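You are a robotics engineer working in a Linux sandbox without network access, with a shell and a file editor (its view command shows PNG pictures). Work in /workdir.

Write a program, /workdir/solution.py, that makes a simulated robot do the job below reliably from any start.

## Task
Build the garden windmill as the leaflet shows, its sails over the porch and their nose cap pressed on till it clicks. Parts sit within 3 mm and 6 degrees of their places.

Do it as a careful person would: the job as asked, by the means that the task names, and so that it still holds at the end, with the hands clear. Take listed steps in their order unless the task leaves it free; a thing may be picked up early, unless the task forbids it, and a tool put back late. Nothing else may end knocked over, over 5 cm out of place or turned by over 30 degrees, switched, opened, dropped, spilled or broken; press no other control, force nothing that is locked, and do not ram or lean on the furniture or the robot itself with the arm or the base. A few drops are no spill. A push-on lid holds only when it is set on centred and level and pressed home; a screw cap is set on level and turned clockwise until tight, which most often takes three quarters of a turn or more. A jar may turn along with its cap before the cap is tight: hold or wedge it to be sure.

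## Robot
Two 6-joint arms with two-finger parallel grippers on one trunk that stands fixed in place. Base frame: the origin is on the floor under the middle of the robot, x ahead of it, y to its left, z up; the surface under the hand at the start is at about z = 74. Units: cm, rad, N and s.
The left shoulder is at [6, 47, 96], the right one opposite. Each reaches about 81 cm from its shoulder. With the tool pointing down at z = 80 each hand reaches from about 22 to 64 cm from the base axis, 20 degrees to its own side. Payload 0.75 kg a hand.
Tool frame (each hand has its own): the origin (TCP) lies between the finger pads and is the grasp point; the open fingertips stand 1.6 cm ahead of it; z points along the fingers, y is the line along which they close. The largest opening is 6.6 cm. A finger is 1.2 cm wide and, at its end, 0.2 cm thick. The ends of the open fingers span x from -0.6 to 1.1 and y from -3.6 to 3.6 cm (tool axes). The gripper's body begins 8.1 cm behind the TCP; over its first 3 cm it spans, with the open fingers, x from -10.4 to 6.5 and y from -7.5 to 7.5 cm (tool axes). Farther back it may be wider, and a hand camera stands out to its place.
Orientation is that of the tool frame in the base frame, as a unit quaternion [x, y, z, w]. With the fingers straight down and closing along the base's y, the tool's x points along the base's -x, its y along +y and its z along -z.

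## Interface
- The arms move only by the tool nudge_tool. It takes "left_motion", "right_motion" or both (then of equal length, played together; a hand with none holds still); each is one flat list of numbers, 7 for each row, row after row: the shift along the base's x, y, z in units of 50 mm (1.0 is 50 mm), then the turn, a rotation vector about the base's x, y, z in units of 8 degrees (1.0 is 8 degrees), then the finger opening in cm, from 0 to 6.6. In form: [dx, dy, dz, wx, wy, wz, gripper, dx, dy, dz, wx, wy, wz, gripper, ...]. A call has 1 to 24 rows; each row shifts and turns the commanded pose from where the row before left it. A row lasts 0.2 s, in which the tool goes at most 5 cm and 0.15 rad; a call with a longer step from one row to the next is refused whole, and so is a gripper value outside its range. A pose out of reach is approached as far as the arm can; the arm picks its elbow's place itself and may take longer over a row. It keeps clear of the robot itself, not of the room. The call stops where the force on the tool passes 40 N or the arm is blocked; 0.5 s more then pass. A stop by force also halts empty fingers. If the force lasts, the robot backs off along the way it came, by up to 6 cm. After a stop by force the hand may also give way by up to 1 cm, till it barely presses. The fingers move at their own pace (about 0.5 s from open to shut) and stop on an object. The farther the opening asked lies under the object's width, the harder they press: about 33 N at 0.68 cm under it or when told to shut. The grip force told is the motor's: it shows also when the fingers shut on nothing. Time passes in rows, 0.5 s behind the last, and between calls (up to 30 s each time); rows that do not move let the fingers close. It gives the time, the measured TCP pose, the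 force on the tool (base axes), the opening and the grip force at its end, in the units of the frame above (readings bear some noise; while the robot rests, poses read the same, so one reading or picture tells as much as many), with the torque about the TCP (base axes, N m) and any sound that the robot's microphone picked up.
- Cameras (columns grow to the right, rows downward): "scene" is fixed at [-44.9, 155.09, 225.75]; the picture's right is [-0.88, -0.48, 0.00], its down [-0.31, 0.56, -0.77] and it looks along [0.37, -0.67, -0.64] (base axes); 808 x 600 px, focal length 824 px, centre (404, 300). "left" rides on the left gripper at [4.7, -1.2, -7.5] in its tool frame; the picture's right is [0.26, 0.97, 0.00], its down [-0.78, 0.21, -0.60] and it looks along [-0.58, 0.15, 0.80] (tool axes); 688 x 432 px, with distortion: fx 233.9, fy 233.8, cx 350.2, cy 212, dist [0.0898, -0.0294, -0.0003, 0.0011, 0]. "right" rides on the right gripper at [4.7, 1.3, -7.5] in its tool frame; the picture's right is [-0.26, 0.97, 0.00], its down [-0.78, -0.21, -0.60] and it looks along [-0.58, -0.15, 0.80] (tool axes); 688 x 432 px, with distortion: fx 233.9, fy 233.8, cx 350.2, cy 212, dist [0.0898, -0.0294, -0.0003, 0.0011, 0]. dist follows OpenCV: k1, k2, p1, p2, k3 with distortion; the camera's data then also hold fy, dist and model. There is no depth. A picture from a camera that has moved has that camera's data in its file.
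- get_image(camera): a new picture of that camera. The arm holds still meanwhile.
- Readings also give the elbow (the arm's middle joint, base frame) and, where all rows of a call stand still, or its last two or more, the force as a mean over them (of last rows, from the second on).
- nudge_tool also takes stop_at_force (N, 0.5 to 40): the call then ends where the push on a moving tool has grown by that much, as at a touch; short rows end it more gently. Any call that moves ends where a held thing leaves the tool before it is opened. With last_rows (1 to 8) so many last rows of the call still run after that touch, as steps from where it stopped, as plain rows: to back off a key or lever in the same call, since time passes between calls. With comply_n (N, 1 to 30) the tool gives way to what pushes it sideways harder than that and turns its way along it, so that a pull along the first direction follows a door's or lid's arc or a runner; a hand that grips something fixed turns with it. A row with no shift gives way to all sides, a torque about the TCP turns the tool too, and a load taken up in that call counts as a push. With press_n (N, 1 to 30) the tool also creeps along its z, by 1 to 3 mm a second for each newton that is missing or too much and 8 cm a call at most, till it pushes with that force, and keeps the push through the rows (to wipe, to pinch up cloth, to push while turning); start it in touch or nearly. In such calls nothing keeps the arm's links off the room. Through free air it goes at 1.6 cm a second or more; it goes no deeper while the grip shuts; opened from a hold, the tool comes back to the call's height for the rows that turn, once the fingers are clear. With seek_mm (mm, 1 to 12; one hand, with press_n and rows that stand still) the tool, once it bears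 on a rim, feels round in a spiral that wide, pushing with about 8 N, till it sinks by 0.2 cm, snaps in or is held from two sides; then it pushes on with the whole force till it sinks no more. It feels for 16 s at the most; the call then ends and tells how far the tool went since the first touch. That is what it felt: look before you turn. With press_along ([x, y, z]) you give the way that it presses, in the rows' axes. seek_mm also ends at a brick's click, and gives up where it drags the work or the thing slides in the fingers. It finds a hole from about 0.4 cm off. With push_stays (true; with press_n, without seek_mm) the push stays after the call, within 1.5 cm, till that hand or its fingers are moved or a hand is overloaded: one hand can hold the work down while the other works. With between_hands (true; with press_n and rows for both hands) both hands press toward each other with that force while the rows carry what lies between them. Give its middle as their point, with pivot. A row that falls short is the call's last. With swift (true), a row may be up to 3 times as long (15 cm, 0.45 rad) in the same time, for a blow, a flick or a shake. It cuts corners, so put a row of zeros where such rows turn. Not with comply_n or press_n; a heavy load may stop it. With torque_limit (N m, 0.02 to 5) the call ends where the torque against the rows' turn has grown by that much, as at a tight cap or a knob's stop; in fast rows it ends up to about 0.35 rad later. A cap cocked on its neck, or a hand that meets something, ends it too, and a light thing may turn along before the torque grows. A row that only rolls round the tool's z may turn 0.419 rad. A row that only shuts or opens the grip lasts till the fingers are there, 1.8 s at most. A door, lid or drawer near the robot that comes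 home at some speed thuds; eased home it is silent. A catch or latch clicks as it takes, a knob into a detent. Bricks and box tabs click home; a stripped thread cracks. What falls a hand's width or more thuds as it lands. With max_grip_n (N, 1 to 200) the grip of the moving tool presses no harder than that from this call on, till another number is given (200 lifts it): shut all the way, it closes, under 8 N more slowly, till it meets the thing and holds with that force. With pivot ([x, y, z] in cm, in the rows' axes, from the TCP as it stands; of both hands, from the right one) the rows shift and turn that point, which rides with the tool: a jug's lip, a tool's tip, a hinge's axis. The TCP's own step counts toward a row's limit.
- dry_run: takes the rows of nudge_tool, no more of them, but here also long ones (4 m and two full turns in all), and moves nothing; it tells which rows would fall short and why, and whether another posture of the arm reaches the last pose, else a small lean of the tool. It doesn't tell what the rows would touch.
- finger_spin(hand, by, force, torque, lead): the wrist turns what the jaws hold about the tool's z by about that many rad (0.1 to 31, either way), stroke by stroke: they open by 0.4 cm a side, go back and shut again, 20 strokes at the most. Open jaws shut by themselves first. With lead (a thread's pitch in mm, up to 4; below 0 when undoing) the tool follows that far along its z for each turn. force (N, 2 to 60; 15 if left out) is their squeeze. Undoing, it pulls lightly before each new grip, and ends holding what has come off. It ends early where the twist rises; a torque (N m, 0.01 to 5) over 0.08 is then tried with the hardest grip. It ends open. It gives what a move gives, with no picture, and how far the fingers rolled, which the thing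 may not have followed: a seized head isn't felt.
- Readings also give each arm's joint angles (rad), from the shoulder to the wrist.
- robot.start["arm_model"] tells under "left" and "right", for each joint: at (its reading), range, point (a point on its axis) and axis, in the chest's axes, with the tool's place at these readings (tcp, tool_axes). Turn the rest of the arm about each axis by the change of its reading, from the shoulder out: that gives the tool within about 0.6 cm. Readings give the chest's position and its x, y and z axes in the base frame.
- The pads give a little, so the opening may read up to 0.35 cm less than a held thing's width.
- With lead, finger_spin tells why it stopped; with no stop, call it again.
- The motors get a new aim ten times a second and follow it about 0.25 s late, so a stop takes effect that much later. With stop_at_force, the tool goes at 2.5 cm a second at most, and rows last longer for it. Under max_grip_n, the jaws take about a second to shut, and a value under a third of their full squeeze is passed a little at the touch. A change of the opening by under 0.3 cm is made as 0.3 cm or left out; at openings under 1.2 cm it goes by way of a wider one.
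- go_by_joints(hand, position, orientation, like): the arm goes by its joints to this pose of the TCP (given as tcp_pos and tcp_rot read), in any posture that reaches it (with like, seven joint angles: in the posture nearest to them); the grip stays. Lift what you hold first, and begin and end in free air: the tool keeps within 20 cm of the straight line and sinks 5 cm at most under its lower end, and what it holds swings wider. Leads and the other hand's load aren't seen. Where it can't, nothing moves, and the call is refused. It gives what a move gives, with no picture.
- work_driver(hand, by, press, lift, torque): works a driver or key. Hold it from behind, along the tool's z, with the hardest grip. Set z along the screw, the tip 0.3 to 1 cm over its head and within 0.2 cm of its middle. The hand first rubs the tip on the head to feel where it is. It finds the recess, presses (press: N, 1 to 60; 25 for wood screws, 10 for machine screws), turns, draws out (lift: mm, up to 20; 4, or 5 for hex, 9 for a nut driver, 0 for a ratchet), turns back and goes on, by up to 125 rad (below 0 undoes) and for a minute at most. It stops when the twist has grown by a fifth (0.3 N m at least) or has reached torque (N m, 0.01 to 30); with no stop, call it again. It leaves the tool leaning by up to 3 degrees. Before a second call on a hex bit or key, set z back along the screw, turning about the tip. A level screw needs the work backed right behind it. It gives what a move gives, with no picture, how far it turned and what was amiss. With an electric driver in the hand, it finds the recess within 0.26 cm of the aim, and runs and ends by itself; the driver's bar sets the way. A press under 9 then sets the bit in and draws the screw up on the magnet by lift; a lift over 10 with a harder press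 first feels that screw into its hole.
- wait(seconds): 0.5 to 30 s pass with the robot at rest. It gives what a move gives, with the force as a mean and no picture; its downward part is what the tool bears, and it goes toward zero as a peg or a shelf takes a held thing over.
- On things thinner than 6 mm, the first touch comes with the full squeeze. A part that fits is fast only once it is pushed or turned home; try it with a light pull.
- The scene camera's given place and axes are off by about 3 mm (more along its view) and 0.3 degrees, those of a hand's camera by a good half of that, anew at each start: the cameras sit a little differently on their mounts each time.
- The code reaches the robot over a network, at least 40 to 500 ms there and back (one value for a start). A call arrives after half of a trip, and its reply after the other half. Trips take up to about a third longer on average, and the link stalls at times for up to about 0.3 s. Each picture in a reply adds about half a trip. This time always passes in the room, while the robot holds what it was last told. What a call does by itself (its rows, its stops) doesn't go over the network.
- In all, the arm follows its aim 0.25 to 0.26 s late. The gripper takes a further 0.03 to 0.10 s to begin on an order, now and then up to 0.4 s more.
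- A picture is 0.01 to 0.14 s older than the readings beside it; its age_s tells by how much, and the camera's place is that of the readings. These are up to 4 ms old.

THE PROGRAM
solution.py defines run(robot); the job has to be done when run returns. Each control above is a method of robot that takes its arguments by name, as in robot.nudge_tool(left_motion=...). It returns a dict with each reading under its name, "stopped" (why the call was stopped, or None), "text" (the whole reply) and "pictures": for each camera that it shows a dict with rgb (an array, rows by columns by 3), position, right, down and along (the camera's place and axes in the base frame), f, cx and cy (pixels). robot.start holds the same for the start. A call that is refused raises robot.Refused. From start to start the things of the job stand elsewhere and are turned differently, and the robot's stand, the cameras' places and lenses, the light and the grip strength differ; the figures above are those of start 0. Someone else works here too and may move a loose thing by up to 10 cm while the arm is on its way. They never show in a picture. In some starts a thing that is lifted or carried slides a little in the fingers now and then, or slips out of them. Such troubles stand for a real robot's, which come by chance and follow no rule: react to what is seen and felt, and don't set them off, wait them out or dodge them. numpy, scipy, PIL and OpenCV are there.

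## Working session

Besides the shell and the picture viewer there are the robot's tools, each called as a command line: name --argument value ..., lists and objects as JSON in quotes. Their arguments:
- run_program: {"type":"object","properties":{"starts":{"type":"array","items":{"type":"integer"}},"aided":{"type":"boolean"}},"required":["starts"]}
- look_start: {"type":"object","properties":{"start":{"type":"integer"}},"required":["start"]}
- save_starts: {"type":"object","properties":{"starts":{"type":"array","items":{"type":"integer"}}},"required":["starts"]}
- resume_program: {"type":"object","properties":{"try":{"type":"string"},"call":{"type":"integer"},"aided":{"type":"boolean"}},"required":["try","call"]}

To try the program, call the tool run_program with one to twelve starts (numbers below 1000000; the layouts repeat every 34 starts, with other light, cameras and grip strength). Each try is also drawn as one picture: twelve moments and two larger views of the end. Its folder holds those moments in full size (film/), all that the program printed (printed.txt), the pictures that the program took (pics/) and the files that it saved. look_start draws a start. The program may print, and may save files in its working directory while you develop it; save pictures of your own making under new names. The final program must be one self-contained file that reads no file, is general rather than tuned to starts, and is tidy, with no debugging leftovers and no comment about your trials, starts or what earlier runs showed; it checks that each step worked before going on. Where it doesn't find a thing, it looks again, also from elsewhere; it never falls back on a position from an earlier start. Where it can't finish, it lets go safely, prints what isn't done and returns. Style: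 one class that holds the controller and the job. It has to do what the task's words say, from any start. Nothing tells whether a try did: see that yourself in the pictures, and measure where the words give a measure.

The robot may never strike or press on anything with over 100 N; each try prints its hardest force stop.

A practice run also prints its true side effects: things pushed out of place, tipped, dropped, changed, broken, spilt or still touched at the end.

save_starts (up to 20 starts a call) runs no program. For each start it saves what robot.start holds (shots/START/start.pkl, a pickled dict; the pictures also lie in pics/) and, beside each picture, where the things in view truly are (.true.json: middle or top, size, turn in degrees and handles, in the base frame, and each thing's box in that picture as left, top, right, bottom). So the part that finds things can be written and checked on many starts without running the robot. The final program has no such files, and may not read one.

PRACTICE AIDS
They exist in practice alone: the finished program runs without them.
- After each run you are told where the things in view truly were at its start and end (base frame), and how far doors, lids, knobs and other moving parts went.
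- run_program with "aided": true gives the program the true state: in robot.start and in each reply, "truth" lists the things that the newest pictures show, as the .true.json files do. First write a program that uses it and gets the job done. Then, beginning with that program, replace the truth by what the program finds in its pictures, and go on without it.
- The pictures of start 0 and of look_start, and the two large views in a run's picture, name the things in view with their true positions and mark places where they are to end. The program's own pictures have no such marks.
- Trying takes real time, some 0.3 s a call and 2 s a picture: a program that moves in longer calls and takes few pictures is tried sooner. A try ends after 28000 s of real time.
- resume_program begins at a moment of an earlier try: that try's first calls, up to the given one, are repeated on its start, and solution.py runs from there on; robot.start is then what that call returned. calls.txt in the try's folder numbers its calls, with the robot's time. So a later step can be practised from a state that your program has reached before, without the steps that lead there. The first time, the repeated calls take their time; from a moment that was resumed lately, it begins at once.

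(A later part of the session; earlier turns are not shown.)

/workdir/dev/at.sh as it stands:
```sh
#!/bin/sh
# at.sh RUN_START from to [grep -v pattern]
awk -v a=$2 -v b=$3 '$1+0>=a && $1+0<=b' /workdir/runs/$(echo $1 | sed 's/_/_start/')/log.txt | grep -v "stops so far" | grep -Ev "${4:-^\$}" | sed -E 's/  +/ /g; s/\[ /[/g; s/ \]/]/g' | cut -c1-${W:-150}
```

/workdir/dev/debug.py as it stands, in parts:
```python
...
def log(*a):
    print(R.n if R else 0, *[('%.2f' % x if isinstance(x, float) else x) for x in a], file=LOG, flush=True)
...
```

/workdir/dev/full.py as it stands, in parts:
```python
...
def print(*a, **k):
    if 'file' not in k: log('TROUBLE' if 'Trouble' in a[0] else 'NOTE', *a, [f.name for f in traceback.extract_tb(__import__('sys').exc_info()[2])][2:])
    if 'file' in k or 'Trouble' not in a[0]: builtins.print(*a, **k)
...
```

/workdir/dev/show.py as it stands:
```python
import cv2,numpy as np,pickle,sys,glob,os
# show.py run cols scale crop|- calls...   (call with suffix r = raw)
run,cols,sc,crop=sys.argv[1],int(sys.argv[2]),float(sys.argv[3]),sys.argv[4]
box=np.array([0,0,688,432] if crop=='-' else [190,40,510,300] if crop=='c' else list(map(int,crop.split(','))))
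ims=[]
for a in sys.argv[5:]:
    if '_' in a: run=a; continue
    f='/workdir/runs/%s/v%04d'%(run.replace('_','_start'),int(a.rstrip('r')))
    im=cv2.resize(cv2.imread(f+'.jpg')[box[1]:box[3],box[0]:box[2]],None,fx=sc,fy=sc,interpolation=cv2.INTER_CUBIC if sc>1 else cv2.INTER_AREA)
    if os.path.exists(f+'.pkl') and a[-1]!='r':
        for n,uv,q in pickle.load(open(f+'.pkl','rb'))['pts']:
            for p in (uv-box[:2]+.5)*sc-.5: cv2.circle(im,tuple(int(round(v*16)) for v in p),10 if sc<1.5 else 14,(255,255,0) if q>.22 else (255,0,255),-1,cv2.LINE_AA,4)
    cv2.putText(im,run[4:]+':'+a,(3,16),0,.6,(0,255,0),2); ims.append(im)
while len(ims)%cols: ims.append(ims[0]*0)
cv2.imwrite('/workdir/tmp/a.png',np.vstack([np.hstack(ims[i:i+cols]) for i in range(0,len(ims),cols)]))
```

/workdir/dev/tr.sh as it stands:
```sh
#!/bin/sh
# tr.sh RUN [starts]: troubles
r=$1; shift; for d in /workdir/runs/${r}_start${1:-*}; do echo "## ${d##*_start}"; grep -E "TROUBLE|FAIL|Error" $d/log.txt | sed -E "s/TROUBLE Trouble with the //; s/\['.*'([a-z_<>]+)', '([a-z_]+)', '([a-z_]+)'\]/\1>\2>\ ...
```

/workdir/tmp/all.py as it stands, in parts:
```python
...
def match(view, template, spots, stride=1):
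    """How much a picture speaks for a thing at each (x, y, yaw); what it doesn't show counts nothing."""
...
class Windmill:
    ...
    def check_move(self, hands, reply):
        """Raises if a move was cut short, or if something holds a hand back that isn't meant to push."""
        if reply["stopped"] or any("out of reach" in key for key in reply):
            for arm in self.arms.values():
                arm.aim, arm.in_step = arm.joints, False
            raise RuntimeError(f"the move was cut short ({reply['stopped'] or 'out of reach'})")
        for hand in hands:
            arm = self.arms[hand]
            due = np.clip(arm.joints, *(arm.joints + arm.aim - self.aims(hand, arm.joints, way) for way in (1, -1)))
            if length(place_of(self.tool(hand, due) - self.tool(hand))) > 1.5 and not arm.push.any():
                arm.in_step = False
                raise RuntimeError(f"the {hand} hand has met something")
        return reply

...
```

run_program --starts '[60,61,62,63,64,65,66,67,69,70,71,102]'

```text
start 60: the program ran to its end; ended at 1879 s after 1154 calls; force stops 0; side effects: none; picture: runs/038_start60/film.png
truly, at the start (base frame, cm): windmill foot middle [55.1, 1.9, 77.6], turned -81.0 degrees; porch middle [38.5, -1.2, 75.9], turned -132.0 degrees; stage deck middle [57.5, 24.0, 75.6], turned 8.0 degrees; white railing middle [29.5, 17.9, 76.6], turned -65.0 degrees; white railing middle [32.4, 11.5, 76.6], turned -65.0 degrees; white railing middle [32.6, 19.3, 76.6], turned -65.0 degrees; white railing middle [35.5, 13.0, 76.6], turned -65.0 degrees; white railing middle [35.6, 20.7, 76.6], turned -65.0 degrees; white railing middle [38.6, 14.4, 76.6], turned -65.0 degrees; white railing middle [38.7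, 22.2, 76.6], turned -65.0 degrees; white railing middle [41.7, 15.8, 76.6], turned -65.0 degrees; large thatched storey middle [55.7, 50.4, 76.9], turned -42.0 degrees; medium thatched storey middle [39.8, 35.7, 76.8], turned -71.0 degrees; small thatched storey middle [35.4, 51.0, 76.7], turned -146.0 degrees; green cap floor middle [40.1, -17.8, 75.3], turned 92.0 degrees; windshaft middle [42.5, -29.1, 80.0], turned -63.0 degrees
truly, at the end (base frame, cm): windmill foot middle [39.6, -0.8, 77.6], turned 20.0 degrees; stage deck middle [39.6, -0.7, 81.4], turned -71.0 degrees; white railing middle [36.2, -7.6, 82.2], turned 154.0 degrees; white railing middle [32.3, -3.3, 82.2], turned -71.0 degrees; white railing middle [32.7, 2.6, 82.2], turned 64.0 degrees; white railing middle [37.1, 6.6, 82.2], turned -161.0 degrees; white railing middle [43.0, 6.2, 82.2], turned -26.0 degrees; white railing middle [46.9, 1.8, 82.2], turned 109.0 degrees; white railing middle [46.6, -4.1, 82.2], turned 64.0 degrees; large thatched storey middle [39.6, -0.7, 84.5], turned -71.0 degrees; medium thatched storey middle [39.6, -0.7, 88.8], turned 110.0 degrees; small thatched storey middle [39.6, -0.7, 92.9], turned 21.0 degrees; green cap floor middle [39.6, -0.6, 95.5], turned 22.0 degrees; cap roof middle [39.6, -0.6, 98.0], turned 22.0 degrees; cream sail pair middle [41.6, -5.5, 96.8], turned -158.0 degrees; red sail pair middle [42.0, -6.6, 96.8], turned -75.0 degrees
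The windmill is built and its nose cap has clicked.

start 61: the program ran to its end; ended at 1689 s after 1120 calls; force stops 0; side effects: none; picture: runs/038_start61/film.png
truly, at the start (base frame, cm): windmill foot middle [55.1, -3.9, 77.6], turned 118.0 degrees; porch middle [41.7, -5.3, 75.9], turned 34.0 degrees; stage deck middle [57.3, 19.8, 75.6], turned -93.0 degrees; white railing middle [29.4, 19.0, 76.6], turned -77.0 degrees; white railing middle [31.0, 12.2, 76.6], turned -77.0 degrees; white railing middle [32.7, 19.8, 76.6], turned -77.0 degrees; white railing middle [34.3, 13.0, 76.6], turned -77.0 degrees; white railing middle [36.0, 20.6, 76.6], turned -77.0 degrees; white railing middle [37.6, 13.8, 76.6], turned -77.0 degrees; white railing middle [39.3, 21.4, 76.6], turned -77.0 degrees; white railing middle [40.9, 14.6, 76.6], turned -77.0 degrees; large thatched storey middle [68.5, 38.6, 76.9], turned 133.0 degrees; medium thatched storey middle [49.9, 41.9, 76.8], turned -29.0 degrees; small thatched storey middle [33.0, 34.6, 76.7], turned 26.0 degrees; green cap floor middle [35.5, -19.5, 75.3], turned -24.0 degrees; windshaft middle [40.7, -42.5, 80.0], turned -88.0 degrees
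truly, at the end (base frame, cm): windmill foot middle [36.5, -0.9, 77.6], turned 1.0 degrees; porch middle [36.6, -6.7, 77.3], turned 1.0 degrees; stage deck middle [36.5, -0.9, 81.4], turned -177.0 degrees; white railing middle [31.3, -6.6, 82.2], turned 138.0 degrees; white railing middle [28.8, -1.3, 82.2], turned -87.0 degrees; white railing middle [30.8, 4.3, 82.2], turned 47.0 degrees; white railing middle [36.1, 6.8, 82.2], turned -177.0 degrees; white railing middle [41.7, 4.8, 82.2], turned 137.0 degrees; white railing middle [44.2, -0.6, 82.2], turned 93.0 degrees; white railing middle [42.1, -6.1, 82.2], turned -133.0 degrees; white railing middle [36.8, -8.6, 82.2], turned 3.0 degrees; large thatched storey middle [36.5, -0.9, 84.5], turned -178.0 degrees; medium thatched storey middle [36.5, -0.9, 88.8], turned 2.0 degrees; small thatched storey middle [36.5, -0.9, 92.9], turned -179.0 degrees; green cap floor middle [36.6, -0.8, 95.5], turned 0.0 degrees; cap roof middle [36.6, -0.9, 98.0], turned -1.0 degrees
The windmill is built and its nose cap has clicked.

start 62: the program ran to its end; ended at 1285 s after 1033 calls; force stops 0; side effects: none; picture: runs/038_start62/film.png
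truly, at the start (base frame, cm): windmill foot middle [36.1, -10.9, 77.6], turned 1.0 degrees; porch middle [41.2, 0.7, 75.9], turned -57.0 degrees; stage deck middle [52.7, 9.7, 75.6], turned -88.0 degrees; white railing middle [26.5, 17.4, 76.6], turned -88.0 degrees; white railing middle [26.7, 10.4, 76.6], turned -88.0 degrees; white railing middle [29.9, 17.5, 76.6], turned -88.0 degrees; white railing middle [30.1, 10.5, 76.6], turned -88.0 degrees; white railing middle [33.3, 17.6, 76.6], turned -88.0 degrees; white railing middle [33.5, 10.6, 76.6], turned -88.0 degrees; white railing middle [36.7, 17.7, 76.6], turned -88.0 degrees; white railing middle [36.9, 10.7, 76.6], turned -88.0 degrees; large thatched storey middle [58.7, 26.8, 76.9], turned -157.0 degrees; medium thatched storey middle [42.7, 31.0, 76.8], turned -57.0 degrees; small thatched storey middle [29.7, 28.4, 76.7], turned -113.0 degrees; green cap floor middle [33.5, -24.2, 75.3], turned -88.0 degrees; windshaft middle [34.6, -45.7, 80.0], turned -107.0 degrees
truly, at the end (base frame, cm): windmill foot middle [33.1, -7.0, 77.6], turned 20.0 degrees; stage deck middle [33.1, -7.0, 81.4], turned -159.0 degrees; white railing middle [25.9, -9.8, 82.2], turned -69.0 degrees; white railing middle [26.1, -3.8, 82.2], turned 66.0 degrees; white railing middle [30.3, 0.2, 82.2], turned -159.0 degrees; white railing middle [36.2, 0.1, 82.2], turned 156.0 degrees; white railing middle [40.2, -4.2, 82.2], turned 111.0 degrees; white railing middle [40.1, -10.0, 82.2], turned -114.0 degrees; white railing middle [35.8, -14.1, 82.2], turned -159.0 degrees; large thatched storey middle [33.1, -6.9, 84.5], turned 111.0 degrees; medium thatched storey middle [33.1, -6.9, 88.8], turned 21.0 degrees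; small thatched storey middle [33.1, -6.9, 92.9], turned 111.0 degrees; green cap floor middle [33.1, -6.8, 95.5], turned 21.0 degrees; cap roof middle [33.0, -6.9, 98.0], turned 21.0 degrees; cream sail pair middle [35.0, -11.8, 96.8], turned 20.0 degrees; red sail pair middle [35.4, -12.9, 96.8], turned -82.0 degrees
The windmill is built and its nose cap has clicked.

start 63: the program ran to its end; ended at 1391 s after 1115 calls; force stops 0; side effects: none; picture: runs/038_start63/film.png
truly, at the start (base frame, cm): windmill foot middle [54.4, -13.9, 77.6], turned -162.0 degrees; porch middle [31.1, -9.4, 75.9], turned 159.0 degrees; stage deck middle [60.1, 8.2, 75.6], turned -166.0 degrees; white railing middle [36.6, 11.6, 76.6], turned -101.0 degrees; white railing middle [35.2, 4.8, 76.6], turned -101.0 degrees; white railing middle [39.9, 11.0, 76.6], turned -101.0 degrees; white railing middle [38.6, 4.1, 76.6], turned -101.0 degrees; white railing middle [43.3, 10.3, 76.6], turned -101.0 degrees; white railing middle [41.9, 3.5, 76.6], turned -101.0 degrees; white railing middle [46.6, 9.7, 76.6], turned -101.0 degrees; white railing middle [45.2, 2.8, 76.6], turned -101.0 degrees; large thatched storey middle [68.3, 26.8, 76.9], turned 78.0 degrees; medium thatched storey middle [55.8, 25.7, 76.8], turned -158.0 degrees; small thatched storey middle [33.4, 25.7, 76.7], turned -104.0 degrees; green cap floor middle [38.2, -18.0, 75.3], turned -86.0 degrees; windshaft middle [37.9, -55.6, 80.0], turned -121.0 degrees
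truly, at the end (base frame, cm): windmill foot middle [36.4, -12.4, 77.6], turned -84.0 degrees; stage deck middle [36.4, -12.4, 81.4], turned -175.0 degrees; white railing middle [28.8, -13.1, 82.2], turned -85.0 degrees; white railing middle [31.6, -18.3, 82.2], turned -40.0 degrees; white railing middle [42.4, -17.3, 82.2], turned -130.0 degrees; white railing middle [44.1, -11.7, 82.2], turned -84.0 degrees; white railing middle [41.3, -6.5, 82.2], turned 140.0 degrees; white railing middle [35.7, -4.7, 82.2], turned 5.0 degrees; white railing middle [30.5, -7.5, 82.2], turned -129.0 degrees; large thatched storey middle [36.4, -12.4, 84.5], turned 6.0 degrees; medium thatched storey middle [36.5, -12.4, 88.8], turned -174.0 degrees; small thatched storey middle [36.4, -12.3, 92.9], turned 97.0 degrees; green cap floor middle [36.5, -12.4, 95.5], turned -83.0 degrees; windshaft middle [34.0, -12.7, 96.8], turned -83.0 degrees; cap roof middle [36.5, -12.3, 98.0], turned -83.0 degrees; cream sail pair middle [31.3, -13.0, 96.8], turned -84.0 degrees
The windmill is built and its nose cap has clicked.

start 64: the program ran to its end; ended at 2636 s after 2018 calls; force stops 1, the hardest at 40 N; side effects: none; picture: runs/038_start64/film.png
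truly, at the start (base frame, cm): windmill foot middle [46.6, -9.2, 77.6], turned -103.0 degrees; porch middle [47.7, -24.6, 75.9], turned -41.0 degrees; stage deck middle [58.7, 11.6, 75.6], turned -109.0 degrees; white railing middle [35.0, 16.5, 76.6], turned -100.0 degrees; white railing middle [33.8, 9.6, 76.6], turned -100.0 degrees; white railing middle [38.4, 15.9, 76.6], turned -100.0 degrees; white railing middle [37.1, 9.0, 76.6], turned -100.0 degrees; white railing middle [41.7, 15.3, 76.6], turned -100.0 degrees; white railing middle [40.5, 8.4, 76.6], turned -100.0 degrees; white railing middle [45.1, 14.7, 76.6], turned -100.0 degrees; white railing middle [43.8, 7.8, 76.6], turned -100.0 degrees; large thatched storey middle [71.5, 31.3, 76.9], turned 83.0 degrees; medium thatched storey middle [45.8, 35.2, 76.8], turned 75.0 degrees; small thatched storey middle [39.3, 26.0, 76.7], turned -87.0 degrees; green cap floor middle [26.0, -12.4, 75.3], turned -102.0 degrees; windshaft middle [38.9, -55.4, 80.0], turned -105.0 degrees
truly, at the end (base frame, cm): windmill foot middle [34.3, -7.7, 77.6], turned 0.0 degrees; stage deck middle [34.4, -7.7, 81.4], turned 180.0 degrees; white railing middle [34.3, -15.4, 82.2], turned 180.0 degrees; white railing middle [42.1, -7.8, 82.2], turned -91.0 degrees; white railing middle [39.9, -2.3, 82.2], turned -46.0 degrees; white railing middle [34.4, 0.0, 82.2], turned -1.0 degrees; white railing middle [29.0, -2.2, 82.2], turned -135.0 degrees; white railing middle [26.7, -7.6, 82.2], turned -91.0 degrees; white railing middle [28.9, -13.1, 82.2], turned -46.0 degrees; large thatched storey middle [34.4, -7.7, 84.5], turned 0.0 degrees; medium thatched storey middle [34.4, -7.7, 88.8], turned 90.0 degrees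; small thatched storey middle [34.3, -7.7, 92.9], turned 89.0 degrees; green cap floor middle [34.4, -7.5, 95.5], turned -1.0 degrees; cap roof middle [35.1, -4.2, 98.6], turned -12.0 degrees; cream sail pair middle [34.2, -9.3, 98.3], turned 179.0 degrees; red sail pair middle [34.1, -11.9, 98.4], turned 25.0 degrees
Not done: shaft, nose, finial.

start 65: the program ran to its end; ended at 1306 s after 1180 calls; force stops 0; side effects: none; picture: runs/038_start65/film.png
truly, at the start (base frame, cm): windmill foot middle [52.1, -9.1, 77.6], turned -179.0 degrees; porch middle [38.9, -1.3, 75.9], turned -177.0 degrees; stage deck middle [58.2, 16.0, 75.6], turned 109.0 degrees; white railing middle [32.3, 20.0, 76.6], turned -80.0 degrees; white railing middle [33.6, 13.1, 76.6], turned -80.0 degrees; white railing middle [35.6, 20.6, 76.6], turned -80.0 degrees; white railing middle [36.9, 13.8, 76.6], turned -80.0 degrees; white railing middle [39.0, 21.3, 76.6], turned -80.0 degrees; white railing middle [40.2, 14.4, 76.6], turned -80.0 degrees; white railing middle [42.3, 21.9, 76.6], turned -80.0 degrees; white railing middle [43.6, 15.0, 76.6], turned -80.0 degrees; large thatched storey middle [61.3, 36.6, 76.9], turned -25.0 degrees; medium thatched storey middle [44.6, 39.9, 76.8], turned -39.0 degrees; small thatched storey middle [31.7, 36.6, 76.7], turned 41.0 degrees; green cap floor middle [31.0, -20.3, 75.3], turned -111.0 degrees; windshaft middle [34.3, -40.9, 80.0], turned -74.0 degrees
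truly, at the end (base frame, cm): windmill foot middle [36.7, -1.0, 77.6], turned 22.0 degrees; stage deck middle [36.7, -0.9, 81.4], turned 111.0 degrees; white railing middle [33.6, -8.0, 82.2], turned 156.0 degrees; white railing middle [29.5, -3.7, 82.2], turned -69.0 degrees; white railing middle [29.7, 2.2, 82.2], turned 66.0 degrees; white railing middle [34.0, 6.2, 82.2], turned -159.0 degrees; white railing middle [39.8, 6.1, 82.2], turned -24.0 degrees; white railing middle [44.0, 1.8, 82.2], turned -69.0 degrees; white railing middle [43.8, -4.1, 82.2], turned -115.0 degrees; white railing middle [39.5, -8.2, 82.2], turned -159.0 degrees; large thatched storey middle [36.7, -0.9, 84.5], turned -69.0 degrees; medium thatched storey middle [36.7, -0.9, 88.8], turned 22.0 degrees; small thatched storey middle [36.8, -1.0, 92.9], turned 112.0 degrees; green cap floor middle [36.8, -0.9, 95.5], turned 22.0 degrees; windshaft middle [37.7, -3.2, 96.8], turned 22.0 degrees; cap roof middle [36.8, -0.9, 98.0], turned 21.0 degrees
The windmill is built and its nose cap has clicked.

start 66: the program ran to its end; ended at 1954 s after 1192 calls; force stops 0; side effects: none; picture: runs/038_start66/film.png
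truly, at the start (base frame, cm): windmill foot middle [50.9, 4.9, 77.6], turned 106.0 degrees; porch middle [36.0, -1.6, 75.9], turned -109.0 degrees; stage deck middle [50.1, 23.4, 75.6], turned -82.0 degrees; white railing middle [23.8, 24.8, 76.6], turned -82.0 degrees; white railing middle [24.8, 17.8, 76.6], turned -82.0 degrees; white railing middle [27.2, 25.3, 76.6], turned -82.0 degrees; white railing middle [28.2, 18.3, 76.6], turned -82.0 degrees; white railing middle [30.5, 25.7, 76.6], turned -82.0 degrees; white railing middle [31.5, 18.8, 76.6], turned -82.0 degrees; white railing middle [33.9, 26.2, 76.6], turned -82.0 degrees; white railing middle [34.9, 19.3, 76.6], turned -82.0 degrees; large thatched storey middle [48.4, 44.7, 76.9], turned 17.0 degrees; medium thatched storey middle [32.1, 49.2, 76.8], turned 2.0 degrees; small thatched storey middle [27.8, 34.3, 76.7], turned -90.0 degrees; green cap floor middle [35.7, -11.4, 75.3], turned -164.0 degrees; windshaft middle [43.2, -41.1, 80.0], turned -106.0 degrees
truly, at the end (base frame, cm): windmill foot middle [33.2, 2.1, 77.6], turned 22.0 degrees; stage deck middle [33.2, 2.2, 81.4], turned -67.0 degrees; white railing middle [30.3, -5.0, 82.2], turned 158.0 degrees; white railing middle [26.1, -0.9, 82.2], turned -67.0 degrees; white railing middle [26.0, 5.0, 82.2], turned -112.0 degrees; white railing middle [30.1, 9.2, 82.2], turned 24.0 degrees; white railing middle [36.0, 9.3, 82.2], turned -22.0 degrees; white railing middle [40.2, 5.2, 82.2], turned -67.0 degrees; white railing middle [40.3, -0.7, 82.2], turned 68.0 degrees; white railing middle [36.2, -4.9, 82.2], turned 23.0 degrees; large thatched storey middle [33.2, 2.2, 84.5], turned -156.0 degrees; medium thatched storey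 middle [33.2, 2.2, 88.8], turned -155.0 degrees; small thatched storey middle [33.2, 2.2, 92.9], turned 116.0 degrees; green cap floor middle [33.1, 2.2, 95.5], turned 27.0 degrees; cap roof middle [33.1, 2.2, 98.0], turned 27.0 degrees; cream sail pair middle [35.5, -2.4, 96.8], turned -152.0 degrees
The windmill is built and its nose cap has clicked.

start 67: the program ran to its end; ended at 880 s after 458 calls; force stops 1, the hardest at 40 N; side effects: none; picture: runs/038_start67/film.png
truly, at the start (base frame, cm): windmill foot middle [48.9, -1.4, 77.6], turned -71.0 degrees; porch middle [31.1, -1.9, 75.9], turned 40.0 degrees; stage deck middle [55.5, 20.1, 75.6], turned -171.0 degrees; white railing middle [23.5, 19.0, 76.6], turned -89.0 degrees; white railing middle [23.7, 12.0, 76.6], turned -89.0 degrees; white railing middle [26.9, 19.0, 76.6], turned -89.0 degrees; white railing middle [27.1, 12.0, 76.6], turned -89.0 degrees; white railing middle [30.3, 19.1, 76.6], turned -89.0 degrees; white railing middle [30.5, 12.1, 76.6], turned -89.0 degrees; white railing middle [33.7, 19.2, 76.6], turned -89.0 degrees; white railing middle [33.9, 12.2, 76.6], turned -89.0 degrees; large thatched storey middle [48.4, 40.4, 76.9], turned 39.0 degrees; medium thatched storey middle [36.2, 35.9, 76.8], turned -71.0 degrees; small thatched storey middle [25.0, 38.8, 76.7], turned 95.0 degrees; green cap floor middle [34.9, -20.0, 75.3], turned -169.0 degrees; windshaft middle [42.6, -43.7, 80.0], turned -48.0 degrees
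truly, at the end (base frame, cm): windmill foot middle [48.9, -1.4, 77.6], turned -71.0 degrees; porch middle [31.1, -1.9, 75.9], turned 40.0 degrees; stage deck middle [55.5, 20.1, 75.6], turned -171.0 degrees; white railing middle [23.5, 19.0, 76.6], turned -89.0 degrees; white railing middle [23.7, 12.0, 76.6], turned -89.0 degrees; white railing middle [26.9, 19.0, 76.6], turned -89.0 degrees; white railing middle [27.1, 12.0, 76.6], turned -89.0 degrees; white railing middle [30.3, 19.1, 76.6], turned -89.0 degrees; white railing middle [30.5, 12.1, 76.6], turned -89.0 degrees; white railing middle [33.7, 19.2, 76.6], turned -89.0 degrees; white railing middle [33.9, 12.2, 76.6], turned -89.0 degrees; large thatched storey middle [48.4, 40.4, 76.9], turned 39.0 degrees; medium thatched storey middle [36.2, 35.9, 76.8], turned -71.0 degrees; small thatched storey middle [25.0, 38.8, 76.7], turned 95.0 degrees; green cap floor middle [34.9, -20.0, 75.3], turned -169.0 degrees; windshaft middle [43.1, -43.9, 80.0], turned -46.0 degrees
Not done: porch, deck, railing 1, railing 2, railing 3, railing 4, railing 5, railing 6, railing 7, railing 8, large, medium, small, floor, shaft, roof, cream, red, nose, finial.

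start 69: the program ran to its end; ended at 1444 s after 1092 calls; force stops 0; side effects: none; picture: runs/038_start69/film.png
truly, at the start (base frame, cm): windmill foot middle [55.8, 0.1, 77.6], turned 19.0 degrees; porch middle [30.0, 15.6, 75.9], turned -60.0 degrees; stage deck middle [51.9, 18.2, 75.6], turned -78.0 degrees; white railing middle [27.3, 7.6, 76.6], turned -74.0 degrees; white railing middle [29.2, 0.9, 76.6], turned -74.0 degrees; white railing middle [30.5, 8.5, 76.6], turned -74.0 degrees; white railing middle [32.5, 1.8, 76.6], turned -74.0 degrees; white railing middle [33.8, 9.5, 76.6], turned -74.0 degrees; white railing middle [35.7, 2.7, 76.6], turned -74.0 degrees; white railing middle [37.1, 10.4, 76.6], turned -74.0 degrees; white railing middle [39.0, 3.7, 76.6], turned -74.0 degrees; large thatched storey middle [65.1, 34.3, 76.9], turned -14.0 degrees; medium thatched storey middle [36.1, 39.5, 76.8], turned -1.0 degrees; small thatched storey middle [24.9, 34.8, 76.7], turned 41.0 degrees; green cap floor middle [37.3, -17.3, 75.3], turned 94.0 degrees; cap roof middle [41.5, -33.5, 76.0], turned -131.0 degrees
truly, at the end (base frame, cm): windmill foot middle [39.7, -13.0, 77.6], turned -80.0 degrees; porch middle [34.1, -14.0, 77.3], turned -80.0 degrees; stage deck middle [39.8, -13.0, 81.4], turned -79.0 degrees; white railing middle [32.2, -14.5, 82.2], turned 101.0 degrees; white railing middle [35.5, -19.4, 82.2], turned -34.0 degrees; white railing middle [46.1, -17.3, 82.2], turned -123.0 degrees; white railing middle [47.3, -11.5, 82.2], turned -79.0 degrees; white railing middle [44.1, -6.6, 82.2], turned 146.0 degrees; white railing middle [38.3, -5.5, 82.2], turned -169.0 degrees; white railing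 middle [33.4, -8.7, 82.2], turned 55.0 degrees; large thatched storey middle [39.8, -13.0, 84.5], turned 11.0 degrees; medium thatched storey middle [39.8, -13.0, 88.8], turned -169.0 degrees; small thatched storey middle [39.8, -13.0, 92.9], turned 101.0 degrees; green cap floor middle [39.8, -13.0, 95.5], turned -79.0 degrees; windshaft middle [37.3, -13.5, 96.8], turned -79.0 degrees; cap roof middle [39.8, -13.0, 98.0], turned -79.0 degrees
The windmill is built and its nose cap has clicked.

start 70: the program ran to its end; ended at 1531 s after 1120 calls; force stops 0; side effects: none; picture: runs/038_start70/film.png
truly, at the start (base frame, cm): windmill foot middle [53.0, 3.9, 77.6], turned -81.0 degrees; porch middle [40.9, -3.8, 75.9], turned 76.0 degrees; stage deck middle [51.9, 24.1, 75.6], turned -89.0 degrees; white railing middle [24.6, 16.9, 76.6], turned -66.0 degrees; white railing middle [27.4, 10.5, 76.6], turned -66.0 degrees; white railing middle [27.7, 18.3, 76.6], turned -66.0 degrees; white railing middle [30.5, 11.9, 76.6], turned -66.0 degrees; white railing middle [30.8, 19.7, 76.6], turned -66.0 degrees; white railing middle [33.6, 13.3, 76.6], turned -66.0 degrees; white railing middle [33.9, 21.0, 76.6], turned -66.0 degrees; white railing middle [36.7, 14.6, 76.6], turned -66.0 degrees; large thatched storey middle [55.6, 42.6, 76.9], turned 83.0 degrees; medium thatched storey middle [35.0, 46.6, 76.8], turned 22.0 degrees; small thatched storey middle [24.9, 40.5, 76.7], turned 53.0 degrees; green cap floor middle [33.1, -6.9, 75.3], turned -77.0 degrees; windshaft middle [48.6, -36.8, 80.0], turned -74.0 degrees
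truly, at the end (base frame, cm): windmill foot middle [38.8, -1.4, 77.6], turned 19.0 degrees; stage deck middle [38.8, -1.4, 81.4], turned -72.0 degrees; white railing middle [41.2, -8.7, 82.2], turned -162.0 degrees; white railing middle [45.6, -4.9, 82.2], turned -116.0 degrees; white railing middle [46.1, 1.0, 82.2], turned 108.0 degrees; white railing middle [42.3, 5.4, 82.2], turned -27.0 degrees; white railing middle [36.4, 5.9, 82.2], turned -162.0 degrees; white railing middle [31.9, 2.1, 82.2], turned 63.0 degrees; white railing middle [31.4, -3.7, 82.2], turned -72.0 degrees; white railing middle [35.2, -8.3, 82.2], turned 153.0 degrees; large thatched storey middle [38.8, -1.4, 84.5], turned -72.0 degrees; medium thatched storey middle [38.8, -1.4, 88.8], turned -162.0 degrees; small thatched storey middle [38.8, -1.4, 92.9], turned -161.0 degrees; green cap floor middle [38.8, -1.3, 95.5], turned 19.0 degrees; cap roof middle [38.8, -1.3, 98.0], turned 19.0 degrees; cream sail pair middle [40.5, -6.3, 96.8], turned 19.0 degrees
The windmill is built and its nose cap has clicked.

start 71: the program ran to its end; ended at 1650 s after 1207 calls; force stops 0; side effects: none; picture: runs/038_start71/film.png
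truly, at the start (base frame, cm): windmill foot middle [55.2, -17.2, 77.6], turned 68.0 degrees; porch middle [41.5, -9.3, 75.9], turned -25.0 degrees; stage deck middle [64.4, 8.1, 75.6], turned -2.0 degrees; white railing middle [41.5, 7.7, 76.6], turned -97.0 degrees; white railing middle [40.6, 0.7, 76.6], turned -97.0 degrees; white railing middle [44.9, 7.2, 76.6], turned -97.0 degrees; white railing middle [44.0, 0.3, 76.6], turned -97.0 degrees; white railing middle [48.2, 6.8, 76.6], turned -97.0 degrees; white railing middle [47.4, -0.1, 76.6], turned -97.0 degrees; white railing middle [51.6, 6.4, 76.6], turned -97.0 degrees; white railing middle [50.7, -0.6, 76.6], turned -97.0 degrees; large thatched storey middle [72.3, 28.0, 76.9], turned -34.0 degrees; medium thatched storey middle [57.0, 29.5, 76.8], turned 125.0 degrees; small thatched storey middle [42.5, 25.1, 76.7], turned 41.0 degrees; green cap floor middle [34.3, -20.0, 75.3], turned -13.0 degrees; windshaft middle [33.2, -55.1, 80.0], turned -121.0 degrees
truly, at the end (base frame, cm): windmill foot middle [39.3, -13.3, 77.6], turned -1.0 degrees; stage deck middle [39.2, -13.3, 81.4], turned -91.0 degrees; white railing middle [44.5, -18.8, 82.2], turned 44.0 degrees; white railing middle [46.9, -13.4, 82.2], turned -91.0 degrees; white railing middle [44.7, -7.9, 82.2], turned -46.0 degrees; white railing middle [39.3, -5.5, 82.2], turned -1.0 degrees; white railing middle [33.8, -7.8, 82.2], turned -136.0 degrees; white railing middle [31.5, -13.1, 82.2], turned -91.0 degrees; white railing middle [33.7, -18.6, 82.2], turned -46.0 degrees; large thatched storey middle [39.3, -13.2, 84.5], turned -91.0 degrees; medium thatched storey middle [39.3, -13.2, 88.8], turned 0.0 degrees; small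 thatched storey middle [39.3, -13.2, 92.9], turned -90.0 degrees; green cap floor middle [39.3, -13.1, 95.5], turned -1.0 degrees; cap roof middle [39.2, -13.2, 98.0], turned -1.0 degrees; cream sail pair middle [39.3, -18.4, 96.8], turned -1.0 degrees; red sail pair middle [39.3, -19.7, 96.8], turned -87.0 degrees
The windmill is built and its nose cap has clicked.

start 102: the program ran to its end; ended at 1763 s after 1542 calls; force stops 0; side effects: none; picture: runs/038_start102/film.png
truly, at the start (base frame, cm): windmill foot middle [47.8, -4.8, 77.6], turned -94.0 degrees; porch middle [58.6, 7.4, 75.9], turned -173.0 degrees; stage deck middle [51.1, 18.5, 75.6], turned -86.0 degrees; white railing middle [28.9, 18.7, 76.6], turned -89.0 degrees; white railing middle [29.1, 11.7, 76.6], turned -89.0 degrees; white railing middle [32.3, 18.8, 76.6], turned -89.0 degrees; white railing middle [32.5, 11.8, 76.6], turned -89.0 degrees; white railing middle [35.7, 18.9, 76.6], turned -89.0 degrees; white railing middle [35.9, 11.9, 76.6], turned -89.0 degrees; white railing middle [39.1, 19.0, 76.6], turned -89.0 degrees; white railing middle [39.3, 12.0, 76.6], turned -89.0 degrees; large thatched storey middle [59.3, 39.0, 76.9], turned -27.0 degrees; medium thatched storey middle [46.0, 34.9, 76.8], turned 79.0 degrees; small thatched storey middle [30.8, 38.8, 76.7], turned -144.0 degrees; green cap floor middle [30.9, -6.6, 75.3], turned 108.0 degrees; windshaft middle [37.3, -43.5, 80.0], turned -79.0 degrees
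truly, at the end (base frame, cm): windmill foot middle [33.6, -3.7, 77.6], turned -4.0 degrees; stage deck middle [33.6, -3.7, 81.4], turned 175.0 degrees; white railing middle [26.0, -2.9, 82.2], turned -95.0 degrees; white railing middle [28.7, 2.3, 82.2], turned 39.0 degrees; white railing middle [34.3, 4.0, 82.2], turned -5.0 degrees; white railing middle [39.6, 1.2, 82.2], turned 130.0 degrees; white railing middle [41.3, -4.3, 82.2], turned 84.0 degrees; white railing middle [38.5, -9.6, 82.2], turned 39.0 degrees; white railing middle [32.9, -11.3, 82.2], turned -5.0 degrees; large thatched storey middle [33.6, -3.6, 84.5], turned 175.0 degrees; medium thatched storey middle [33.6, -3.6, 88.8], turned -95.0 degrees; small thatched storey middle [33.7, -3.6, 92.9], turned -5.0 degrees; green cap floor middle [33.7, -3.5, 95.5], turned -6.0 degrees; cap roof middle [33.8, -3.6, 98.0], turned -6.0 degrees; cream sail pair middle [33.2, -8.8, 96.8], turned 174.0 degrees; red sail pair middle [33.2, -10.0, 96.8], turned -78.0 degrees
The windmill is built and its nose cap has clicked.
```

```bash
cd /workdir; dev/tr.sh 038 | sed 's/; the commanded pose is now the measured one//; s/the move was cut short //' | cut -c1-130; grep -h " lean " runs/038_start*/log.txt | sed -E 's/  +/ /g; s/\[ /[/g; s/ \]/]/g'
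```

```text
## 102
998 railing 5: the railing 5 does not go in. carry>deliver>insert
## 60
796 floor: (stopped in row 7 (right hand): the held thing left the tool). drive>drive>check_move
## 61
718 floor: (stopped in row 7 (right hand): the held thing left the tool). drive>drive>check_move
## 62
## 63
892 red: the red is not where it was. carry>take>reach_for
968 nose: the nose is not where it was. carry>take>reach_for
## 64
1019 nose: the nose does not sit right. carry>deliver>confirm
1067 nose: (stopped in row 1 (right hand): the force on the tool passed its limit at 40 N (the readings are from after the stop); 
1100 nose: the nose does not sit right. ['deliver', 'confirm']
1114 nose: the nose is not where it was. carry>take>reach_for
1369 nose: the nose does not go in. carry>deliver>insert
1439 nose: the shaft is nowhere to be seen. [] 1484 1529
1575 shaft: the red is not where it was. carry>take>reach_for
1615 shaft: the shaft is nowhere to be seen. [] 1658 1698 1739 1779 1819 1858 1899 1937 1976 2016
## 65
## 66
753 floor: (stopped in row 5 (right hand): the held thing left the tool). drive>drive>check_move
## 67
55 foot: (stopped in row 1 (right hand): the force on the tool passed its limit at 40 N (the readings are from after the stop); th
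94 foot: the finial is nowhere to be seen. [] 131 167 203 239 275 311 348 384 420 456
## 69
## 70
78 foot: the foot is not where it was. ['place_foot', 'slide_foot', 'reach_for']
## 71
61 foot: the floor is not where it was. carry>take>reach_for
1524 lean [-0.05 0.13 20.21] [0.05 -5.73 22.8] -0.14
1528 lean [-0.03 0.1 20.22] [0.02 -5.76 22.8] -0.90
1532 lean [-0. 0.04 20.23] [-0. -5.84 22.79] -1.35
1144 lean [0.01 0.14 20.2] [0.22 -5.94 22.88] 1.38
1102 lean [-0.16 0.12 20.19] [0.28 -5.89 22.78] 3.40
1106 lean [-0.02 0.06 20.19] [0.13 -6.07 22.87] 0.17
1110 lean [0.05 0.04 20.19] [0.04 -6.09 22.88] -1.24
1011 lean [0.12 0.16 20.19] [0.19 -5.92 22.86] 1.19
1015 lean [0.09 0.13 20.2] [0.08 -5.96 22.86] 0.58
1019 lean [0.08 0.11 20.2] [0.07 -5.97 22.86] 0.54
1023 lean [0.08 0.07 20.2] [0.07 -6.01 22.85] 0.60
1097 lean [0.01 0.23 20.2] [0.08 -5.56 22.76] 0.64
1101 lean [0.01 0.13 20.22] [-0.05 -5.67 22.73] -0.04
1105 lean [0.03 0.08 20.22] [-0. -5.73 22.73] 0.22
1158 lean [0.01 0.07 20.17] [0.42 -5.87 22.92] 3.64
1162 lean [0.07 0.01 20.18] [0.17 -6. 22.96] 0.44
1166 lean [0.09 -0.02 20.19] [0.13 -6.03 22.96] -0.01
1170 lean [0.08 -0.01 20.18] [0.08 -6.04 22.95] -0.36
1176 lean [-0.02 0.11 20.18] [0.59 -5.86 22.78] 5.11
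1063 lean [0.12 0.13 20.21] [0.07 -5.78 22.74] -0.23
1067 lean [0.1 0.12 20.2] [0.06 -5.78 22.75] -0.15
1071 lean [0.11 0.11 20.2] [0.07 -5.8 22.75] -0.25
1075 lean [0.11 0.04 20.21] [0.21 -5.9 22.73] 0.63
1100 lean [0.02 0.31 20.2] [-0.03 -5.73 22.85] -0.66
1104 lean [0.01 0.16 20.22] [0. -5.93 22.87] -0.16
1184 lean [0.09 0.08 20.19] [0.39 -5.81 22.74] 2.08
1188 lean [0.05 0.07 20.19] [0.1 -5.81 22.71] -0.01
1192 lean [0.05 0.06 20.19] [0.1 -5.82 22.69] -0.02
```

```bash
cd /workdir && W=130 dev/at.sh 038_64 950 1102 "  look"; awk '$1>=985 && $1<=1005 {printf "%s %s push %.0f F %.1f %.1f %.1f\n",$1,$2,sqrt($15*$15+$16*$16),$21,$22,$23}' runs/038_start64/push.txt | paste - -
```

```text
959 hover [0. 0. 1.15] [0.06 0.05 1.09 -0. 0. -0.] [-0.03 -0.05 0.02]
960 lower [-0.04 -0.08 0.83 -0. 0. 0.] [0. 0. 0.]
963 lower [0.11 0.01 0.48 -0. 0.01 -0.] [0.01 -0. -0.01]
966 lower [0.06 -0.01 0.23 -0. 0.01 0.] [-0. 0.01 -0.02]
969 lower [0.08 -0.01 0.14 0. 0.01 0.] [-0.04 0.06 -0.1]
972 lower [0.11 -0.01 0.15 0. 0.01 0.01] [-0.02 0.15 -0.26]
979 at grip [-0.02 0.07 0.02 0. 0. 0.]
980 press 0.00 0.00 [0. 0. 0.] [0. 0. 0.]
981 press 2.00 -0.01 [0. 0. -0.01] [0.01 0.01 0.01]
982 press 4.00 0.01 [0. 0. -0.01] [-0.01 -0.01 0.02]
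983 press 6.00 0.11 [0. 0. -0.01] [0.02 -0.11 0.07]
984 press 8.00 0.12 [0. 0.01 -0.01] [0.02 -0.11 0.07]
985 press 10.00 0.13 [0.03 0.03 0.02] [0.02 -0.1 0.07]
986 press 12.00 0.15 [0.02 0.06 0.02] [0.01 -0.09 0.06]
987 press 14.00 0.16 [0.02 0.09 0.05] [-0.01 -0.07 0.07]
988 press 16.00 0.17 [0.02 0.1 0.05] [-0.02 -0.07 0.07]
989 press 18.00 0.18 [0.01 0.11 0.05] [-0.02 -0.07 0.08]
990 press 20.00 0.18 [0.02 0.1 0.05] [-0.03 -0.09 0.08]
991 press 22.00 0.20 [0.02 0.12 0.06] [-0.03 -0.09 0.09]
992 press 24.00 0.25 [-0.03 0.19 0.08] [-0.08 -0.07 0.09]
993 press 26.00 0.61 [-0.11 0.4 0.19] [-0.22 -0.2 0.11]
994 press 26.00 0.75 [-0. 0.54 0.25] [-0.21 -0.2 0.11]
995 press 26.00 0.88 [0.08 0.7 0.33] [-0.17 -0.17 0.11]
996 press 26.00 1.01 [0.16 0.84 0.37] [-0.12 -0.16 0.1]
997 press 26.00 1.11 [0.18 0.94 0.43] [-0.12 -0.16 0.1]
998 press 26.00 1.23 [0.21 1.1 0.55] [-0.08 -0.13 0.1]
999 press 26.00 1.35 [0.22 1.21 0.55] [-0.08 -0.13 0.11]
1000 press 20.00 1.32 [0.31 1.27 0.56] [0.01 -0.05 0.12]
1001 press 14.00 1.30 [0.34 1.28 0.53] [0.05 -0.01 0.09]
1002 press 8.00 1.29 [0.34 1.28 0.51] [0.06 -0. 0.1]
1003 press 2.00 1.29 [0.31 1.28 0.5] [0.12 -0. 0.07]
1004 press 0.00 1.26 [0.27 1.28 0.47] [0.12 0.03 0.09]
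1013 left nose True [0.01 -0.01 0.23 0.01 0.01 -0.]
1019 review nose 2
1019 TROUBLE Trouble with the nose: the nose does not sit right. ['advance', '<genexpr>', 'carry', 'deliver', 'confirm']
1023 review nose 2
1023 ===== nose cpu 142
1023 plan nose to shaft skew 0.00 right 0.52 2.00 0.17
1030 at grip [0.01 0.02 0.05 -0. 0.01 -0.]
1033 hover [0. 0. 0.63] [-0.08 0.05 0.64 -0.01 0. 0.] [0. 0. 0.]
1035 hover [0. 0. 0.63] [0.04 -0.02 0.65 -0. -0. -0.] [0. 0. 0.]
1037 lower [0.02 0.08 0.34 -0.01 0. 0.] [0.04 0.01 -0.01]
1039 lower [0.01 0.1 0.17 0. -0. 0.] [0.07 0.03 -0.1]
1041 lower [0.06 0.06 0.17 0. -0.02 0.] [0.2 0.08 -0.27]
1046 at grip [-0.12 0.01 0.03 -0. -0. -0.]
1047 press 0.00 0.00 [0. 0. 0.] [0. 0. 0.]
1048 press 2.00 -0.01 [0.01 0. -0.] [0.01 0.01 0.01]
1049 press 4.00 0.06 [0.01 0. -0.] [-0.07 -0.06 0.03]
1050 press 6.00 0.08 [0.01 0.01 0.] [-0.06 -0.07 0.06]
1051 press 8.00 0.09 [0.01 0.02 0.] [-0.06 -0.07 0.06]
1052 press 10.00 0.10 [0.01 0.02 0.] [-0.06 -0.09 0.08]
1053 press 12.00 0.14 [0.04 0.05 0.] [-0.05 -0.09 0.07]
1054 press 14.00 0.15 [0.07 0.07 0.03] [-0.04 -0.08 0.08]
1055 press 16.00 0.17 [0.07 0.09 0.04] [-0.04 -0.08 0.07]
1056 press 18.00 0.18 [0.06 0.11 0.06] [-0.04 -0.08 0.07]
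1057 press 20.00 0.21 [0.04 0.14 0.07] [-0.04 -0.08 0.08]
1058 press 22.00 0.32 [-0.03 0.24 0.09] [-0.07 -0.09 0.08]
1059 press 24.00 0.48 [-0.08 0.36 0.08] [-0.14 -0.12 0.1]
1060 press 26.00 0.55 [-0.03 0.43 0.08] [-0.14 -0.12 0.1]
1061 press 28.00 0.78 [0.03 0.61 0.26] [-0.12 -0.17 0.21]
1062 press 28.00 0.93 [0.04 0.74 0.32] [-0.12 -0.18 0.23]
1063 press 28.00 1.14 [0.07 0.94 0.41] [-0.11 -0.19 0.24]
1064 press 28.00 1.34 [0.12 1.12 0.52] [-0.1 -0.21 0.25]
1065 press 28.00 1.64 [0.19 1.38 0.66] [-0.06 -0.26 0.28]
1066 press 28.00 1.97 [0.3 1.66 0.79] [-0.03 -0.3 0.23]
1067 NOTE stopped in row 1 (right hand): the force on the tool passed its limit at 40 N (the readings are from after the stop); th
1067 TROUBLE Trouble with the nose: the move was cut short (stopped in row 1 (right hand): the force on the tool passed its limit 
1074 upset nose 1 [0.03 0. 0.22 -0.04 0.03 -0.] 6.33 1.60
1074 held 1.82 [-0.1 -0.01 -0.29 0. 0.05 0.]
1080 hover [0. 0. 0.35] [-0.74 1.03 0.59 0.01 -0. 0.03] [0.15 -0.15 -0.12]
1083 hover [0. 0. 0.35] [-0.71 0.84 0.44 0. -0.01 0.03] [0.3 -0.3 -0.17]
1086 hover [0. 0. 0.35] [-0.42 0.72 0.4 0.01 -0.01 0.02] [0.45 -0.45 -0.22]
1089 hover [0. 0. 0.35] [-0.4 0.58 0.26 0. -0.01 0.03] [0.6 -0.6 -0.19]
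1090 lower [-0.27 0.42 -0.08 0. -0.01 0.03] [0. 0. 0.]
1093 NOTE heard: thud, thud
1096 left nose False [-0. -0. -0. 0. 0. -0.]
1100 review nose -2
1100 TROUBLE Trouble with the nose: the nose does not sit right. ['deliver', 'confirm']
985 right push 10 F -3.3 -13.0 0.2	985 left push 10 F 3.4 5.6 0.0
986 right push 12 F -2.0 -13.2 -0.3	986 left push 12 F 1.9 8.7 -1.4
987 right push 14 F -1.2 -15.2 -0.7	987 left push 14 F 0.6 12.0 -0.5
988 right push 16 F -5.5 -16.1 0.0	988 left push 16 F 1.0 12.7 -1.3
989 right push 18 F -1.9 -17.2 -0.9	989 left push 18 F -2.4 18.9 -3.3
990 right push 20 F -1.2 -19.9 -0.4	990 left push 20 F 2.0 15.1 -2.2
991 right push 22 F -3.9 -21.6 -0.6	991 left push 22 F -1.3 20.8 -2.4
992 right push 24 F -3.1 -23.2 -1.1	992 left push 24 F -0.9 22.1 -3.1
993 right push 26 F -4.1 -22.3 -0.2	993 left push 26 F 3.3 17.5 -0.6
994 right push 26 F -5.3 -27.4 0.1	994 left push 26 F 3.2 19.0 0.6
995 right push 26 F -6.1 -29.8 3.6	995 left push 26 F 3.0 20.5 0.8
996 right push 26 F -5.4 -31.0 4.4	996 left push 26 F 1.9 23.6 0.0
997 right push 26 F -7.3 -31.3 5.1	997 left push 26 F 1.7 22.3 0.5
998 right push 26 F -8.6 -32.0 5.2	998 left push 26 F -0.6 23.6 0.2
999 right push 26 F -7.0 -33.5 8.4	999 left push 26 F -0.5 24.5 0.9
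1000 right push 20 F -6.7 -29.6 10.2	1000 left push 20 F 4.5 14.1 1.6
1001 right push 14 F -3.2 -25.8 10.7	1001 left push 14 F 1.2 10.9 3.0
1002 right push 8 F -2.9 -19.4 11.8	1002 left push 8 F 8.1 -3.8 6.6
1003 right push 2 F -2.7 -13.5 14.8	1003 left push 2 F 2.5 -2.0 5.3
```

```bash
cd /workdir && cat > tmp/c7.py <<'E'
import re,glob,numpy as np
for d in sorted(glob.glob('/workdir/runs/03[678]_start*')):
    L=open(d+'/log.txt').read().split('\n'); P=[l for l in L if re.match(r'\d+ press ',l)]
    if not P: continue
    num=lambda l:[float(x) for x in re.findall(r'-?\d+\.?\d*',l)]
    A=np.array([num(l) for l in P]); k=np.flatnonzero(np.diff(A[:,1])<0)[0]
    i=L.index(P[0]); low=[l for l in L[:i] if ' lower ' in l][-1]; held=[l for l in L[:i] if ' held ' in l][-1]; plan=[l for l in L[:i] if ' plan ' in l][-1]
    F={(int(l.split()[0]),l.split()[1]):np.linalg.norm([float(x) for x in l.split()[20:23]]) for l in open(d+'/push.txt')}
    h=plan.split()[7]; c=int(A[k,0]); left=[l for l in L[i:] if 'left nose' in l]
    print(d[-11:],'cmd',A[k,1],'read',[round(F.get((c+j,h),0)) for j in (-1,0,1)],'sunk',A[k-2:k+2,2],'low',num(low)[3],'held',num(held)[1],num(held)[4],'tilt',plan.split()[-1],'end',left and num(left[0])[3],[l.split()[0] for l in L if 'snap' in l][:2],c)
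E
python tmp/c7.py; ls runs/038_start64/pics | head -3; cd dev;  python show.py 038_64 2 1 - 971 972 1012 1013
```

```text
036_start38 cmd 14.0 read [14, 15, 13] sunk [0.03 0.03 0.08 0.11] low 0.08 held 1.95 -0.03 tilt 0.17 end 0.01 ['909'] 909
036_start42 cmd 20.0 read [25, 24, 23] sunk [0.35 0.51 0.7  0.78] low 0.11 held 1.95 -0.01 tilt -0.34 end -0.02 ['1793'] 1793
036_start43 cmd 16.0 read [17, 19, 18] sunk [0.08 0.08 0.21 0.22] low 0.11 held 1.85 -0.06 tilt 0.17 end 0.07 ['1146'] 1146
036_start44 cmd 20.0 read [16, 19, 14] sunk [0.03 0.05 0.12 0.13] low 0.14 held 1.86 -0.03 tilt -0.34 end -0.07 ['941'] 941
036_start45 cmd 24.0 read [22, 23, 19] sunk [0.04 0.04 0.15 0.22] low 0.09 held 1.88 -0.04 tilt -0.50 end 0.01 ['856'] 856
036_start46 cmd 22.0 read [20, 22, 21] sunk [0.15 0.15 0.25 0.27] low 0.05 held 1.9 -0.07 tilt 0.17 end 0.02 ['1504'] 1504
037_start48 cmd 14.0 read [12, 14, 10] sunk [0.04 0.06 0.15 0.14] low 0.12 held 1.93 -0.06 tilt 0.64 end -0.02 ['893'] 893
037_start49 cmd 18.0 read [16, 18, 16] sunk [0.04 0.03 0.12 0.12] low 0.07 held 1.95 -0.02 tilt -0.00 end 0.0 ['1098'] 1098
037_start50 cmd 16.0 read [16, 16, 10] sunk [0.16 0.17 0.25 0.24] low 0.01 held 1.86 -0.04 tilt 0.17 end 0.03 ['1326'] 1326
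037_start51 cmd 22.0 read [23, 24, 20] sunk [0.21 0.24 0.42 0.46] low 0.13 held 1.92 -0.04 tilt -0.64 end -0.05 ['1096'] 1096
037_start52 cmd 22.0 read [16, 20, 18] sunk [0.17 0.46 0.55 0.55] low 0.27 held 1.95 -0.04 tilt -0.17 end -0.01 ['1044'] 1044
037_start54 cmd 18.0 read [14, 18, 13] sunk [0.07 0.09 0.15 0.14] low 0.14 held 1.86 -0.12 tilt 0.17 end 0.0 ['1199'] 1199
037_start55 cmd 20.0 read [15, 18, 16] sunk [0.17 0.19 0.29 0.26] low -0.01 held 1.92 -0.09 tilt 0.17 end 0.07 ['1035'] 1035
037_start56 cmd 18.0 read [15, 16, 16] sunk [0.08 0.09 0.2  0.21] low 0.04 held 1.96 -0.06 tilt -0.17 end -0.02 ['1028'] 1028
037_start57 cmd 18.0 read [14, 16, 14] sunk [0.05 0.06 0.14 0.14] low -0.0 held 1.93 -0.06 tilt 0.17 end 0.08 ['1172'] 1172
037_start58 cmd 18.0 read [12, 14, 11] sunk [0.03 0.04 0.17 0.17] low 0.13 held 1.95 -0.11 tilt -0.17 end -0.02 ['1194'] 1194
037_start59 cmd 22.0 read [17, 22, 17] sunk [0.05 0.05 0.12 0.13] low 0.06 held 1.96 -0.14 tilt 0.17 end -0.0 ['1019'] 1019
38_start102 cmd 14.0 read [12, 14, 11] sunk [0.1  0.13 0.23 0.23] low 0.13 held 1.95 -0.05 tilt 0.50 end 0.03 ['1470'] 1470
038_start60 cmd 12.0 read [10, 12, 7] sunk [0.04 0.04 0.07 0.12] low 0.1 held 1.9 -0.03 tilt 0.50 end -0.02 ['1093'] 1093
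038_start61 cmd 20.0 read [17, 19, 19] sunk [0.3  0.31 0.39 0.39] low 0.13 held 1.95 0.07 tilt 0.17 end 0.06 ['1048'] 1048
038_start62 cmd 16.0 read [13, 15, 12] sunk [0.09 0.09 0.18 0.18] low 0.05 held 1.95 -0.07 tilt 0.34 end -0.08 ['957'] 957
038_start63 cmd 22.0 read [20, 19, 16] sunk [0.15 0.16 0.25 0.25] low 0.13 held 1.93 -0.05 tilt 0.50 end -0.02 ['1046'] 1046
038_start64 cmd 26.0 read [34, 35, 32] sunk [1.11 1.23 1.35 1.32] low 0.15 held 1.95 -0.01 tilt 0.17 end 0.23 [] 999
038_start65 cmd 14.0 read [11, 13, 10] sunk [0.11 0.12 0.23 0.23] low 0.06 held 1.94 0.04 tilt 0.17 end 0.0 ['1107'] 1107
038_start66 cmd 18.0 read [15, 17, 12] sunk [0.05 0.06 0.22 0.23] low 0.16 held 1.87 -0.03 tilt -0.50 end -0.01 ['1125'] 1125
038_start69 cmd 16.0 read [13, 18, 10] sunk [0.12 0.13 0.23 0.27] low 0.1 held 1.96 -0.1 tilt -0.50 end -0.04 ['1012'] 1012
038_start70 cmd 14.0 read [11, 13, 10] sunk [0.02 0.02 0.07 0.13] low 0.16 held 1.85 0.04 tilt -0.17 end 0.01 ['1048'] 1048
038_start71 cmd 18.0 read [14, 18, 11] sunk [0.07 0.08 0.16 0.15] low -0.04 held 1.91 0.0 tilt -0.17 end -0.06 ['1135'] 1135
000_left.json
000_left.png
000_right.json
```

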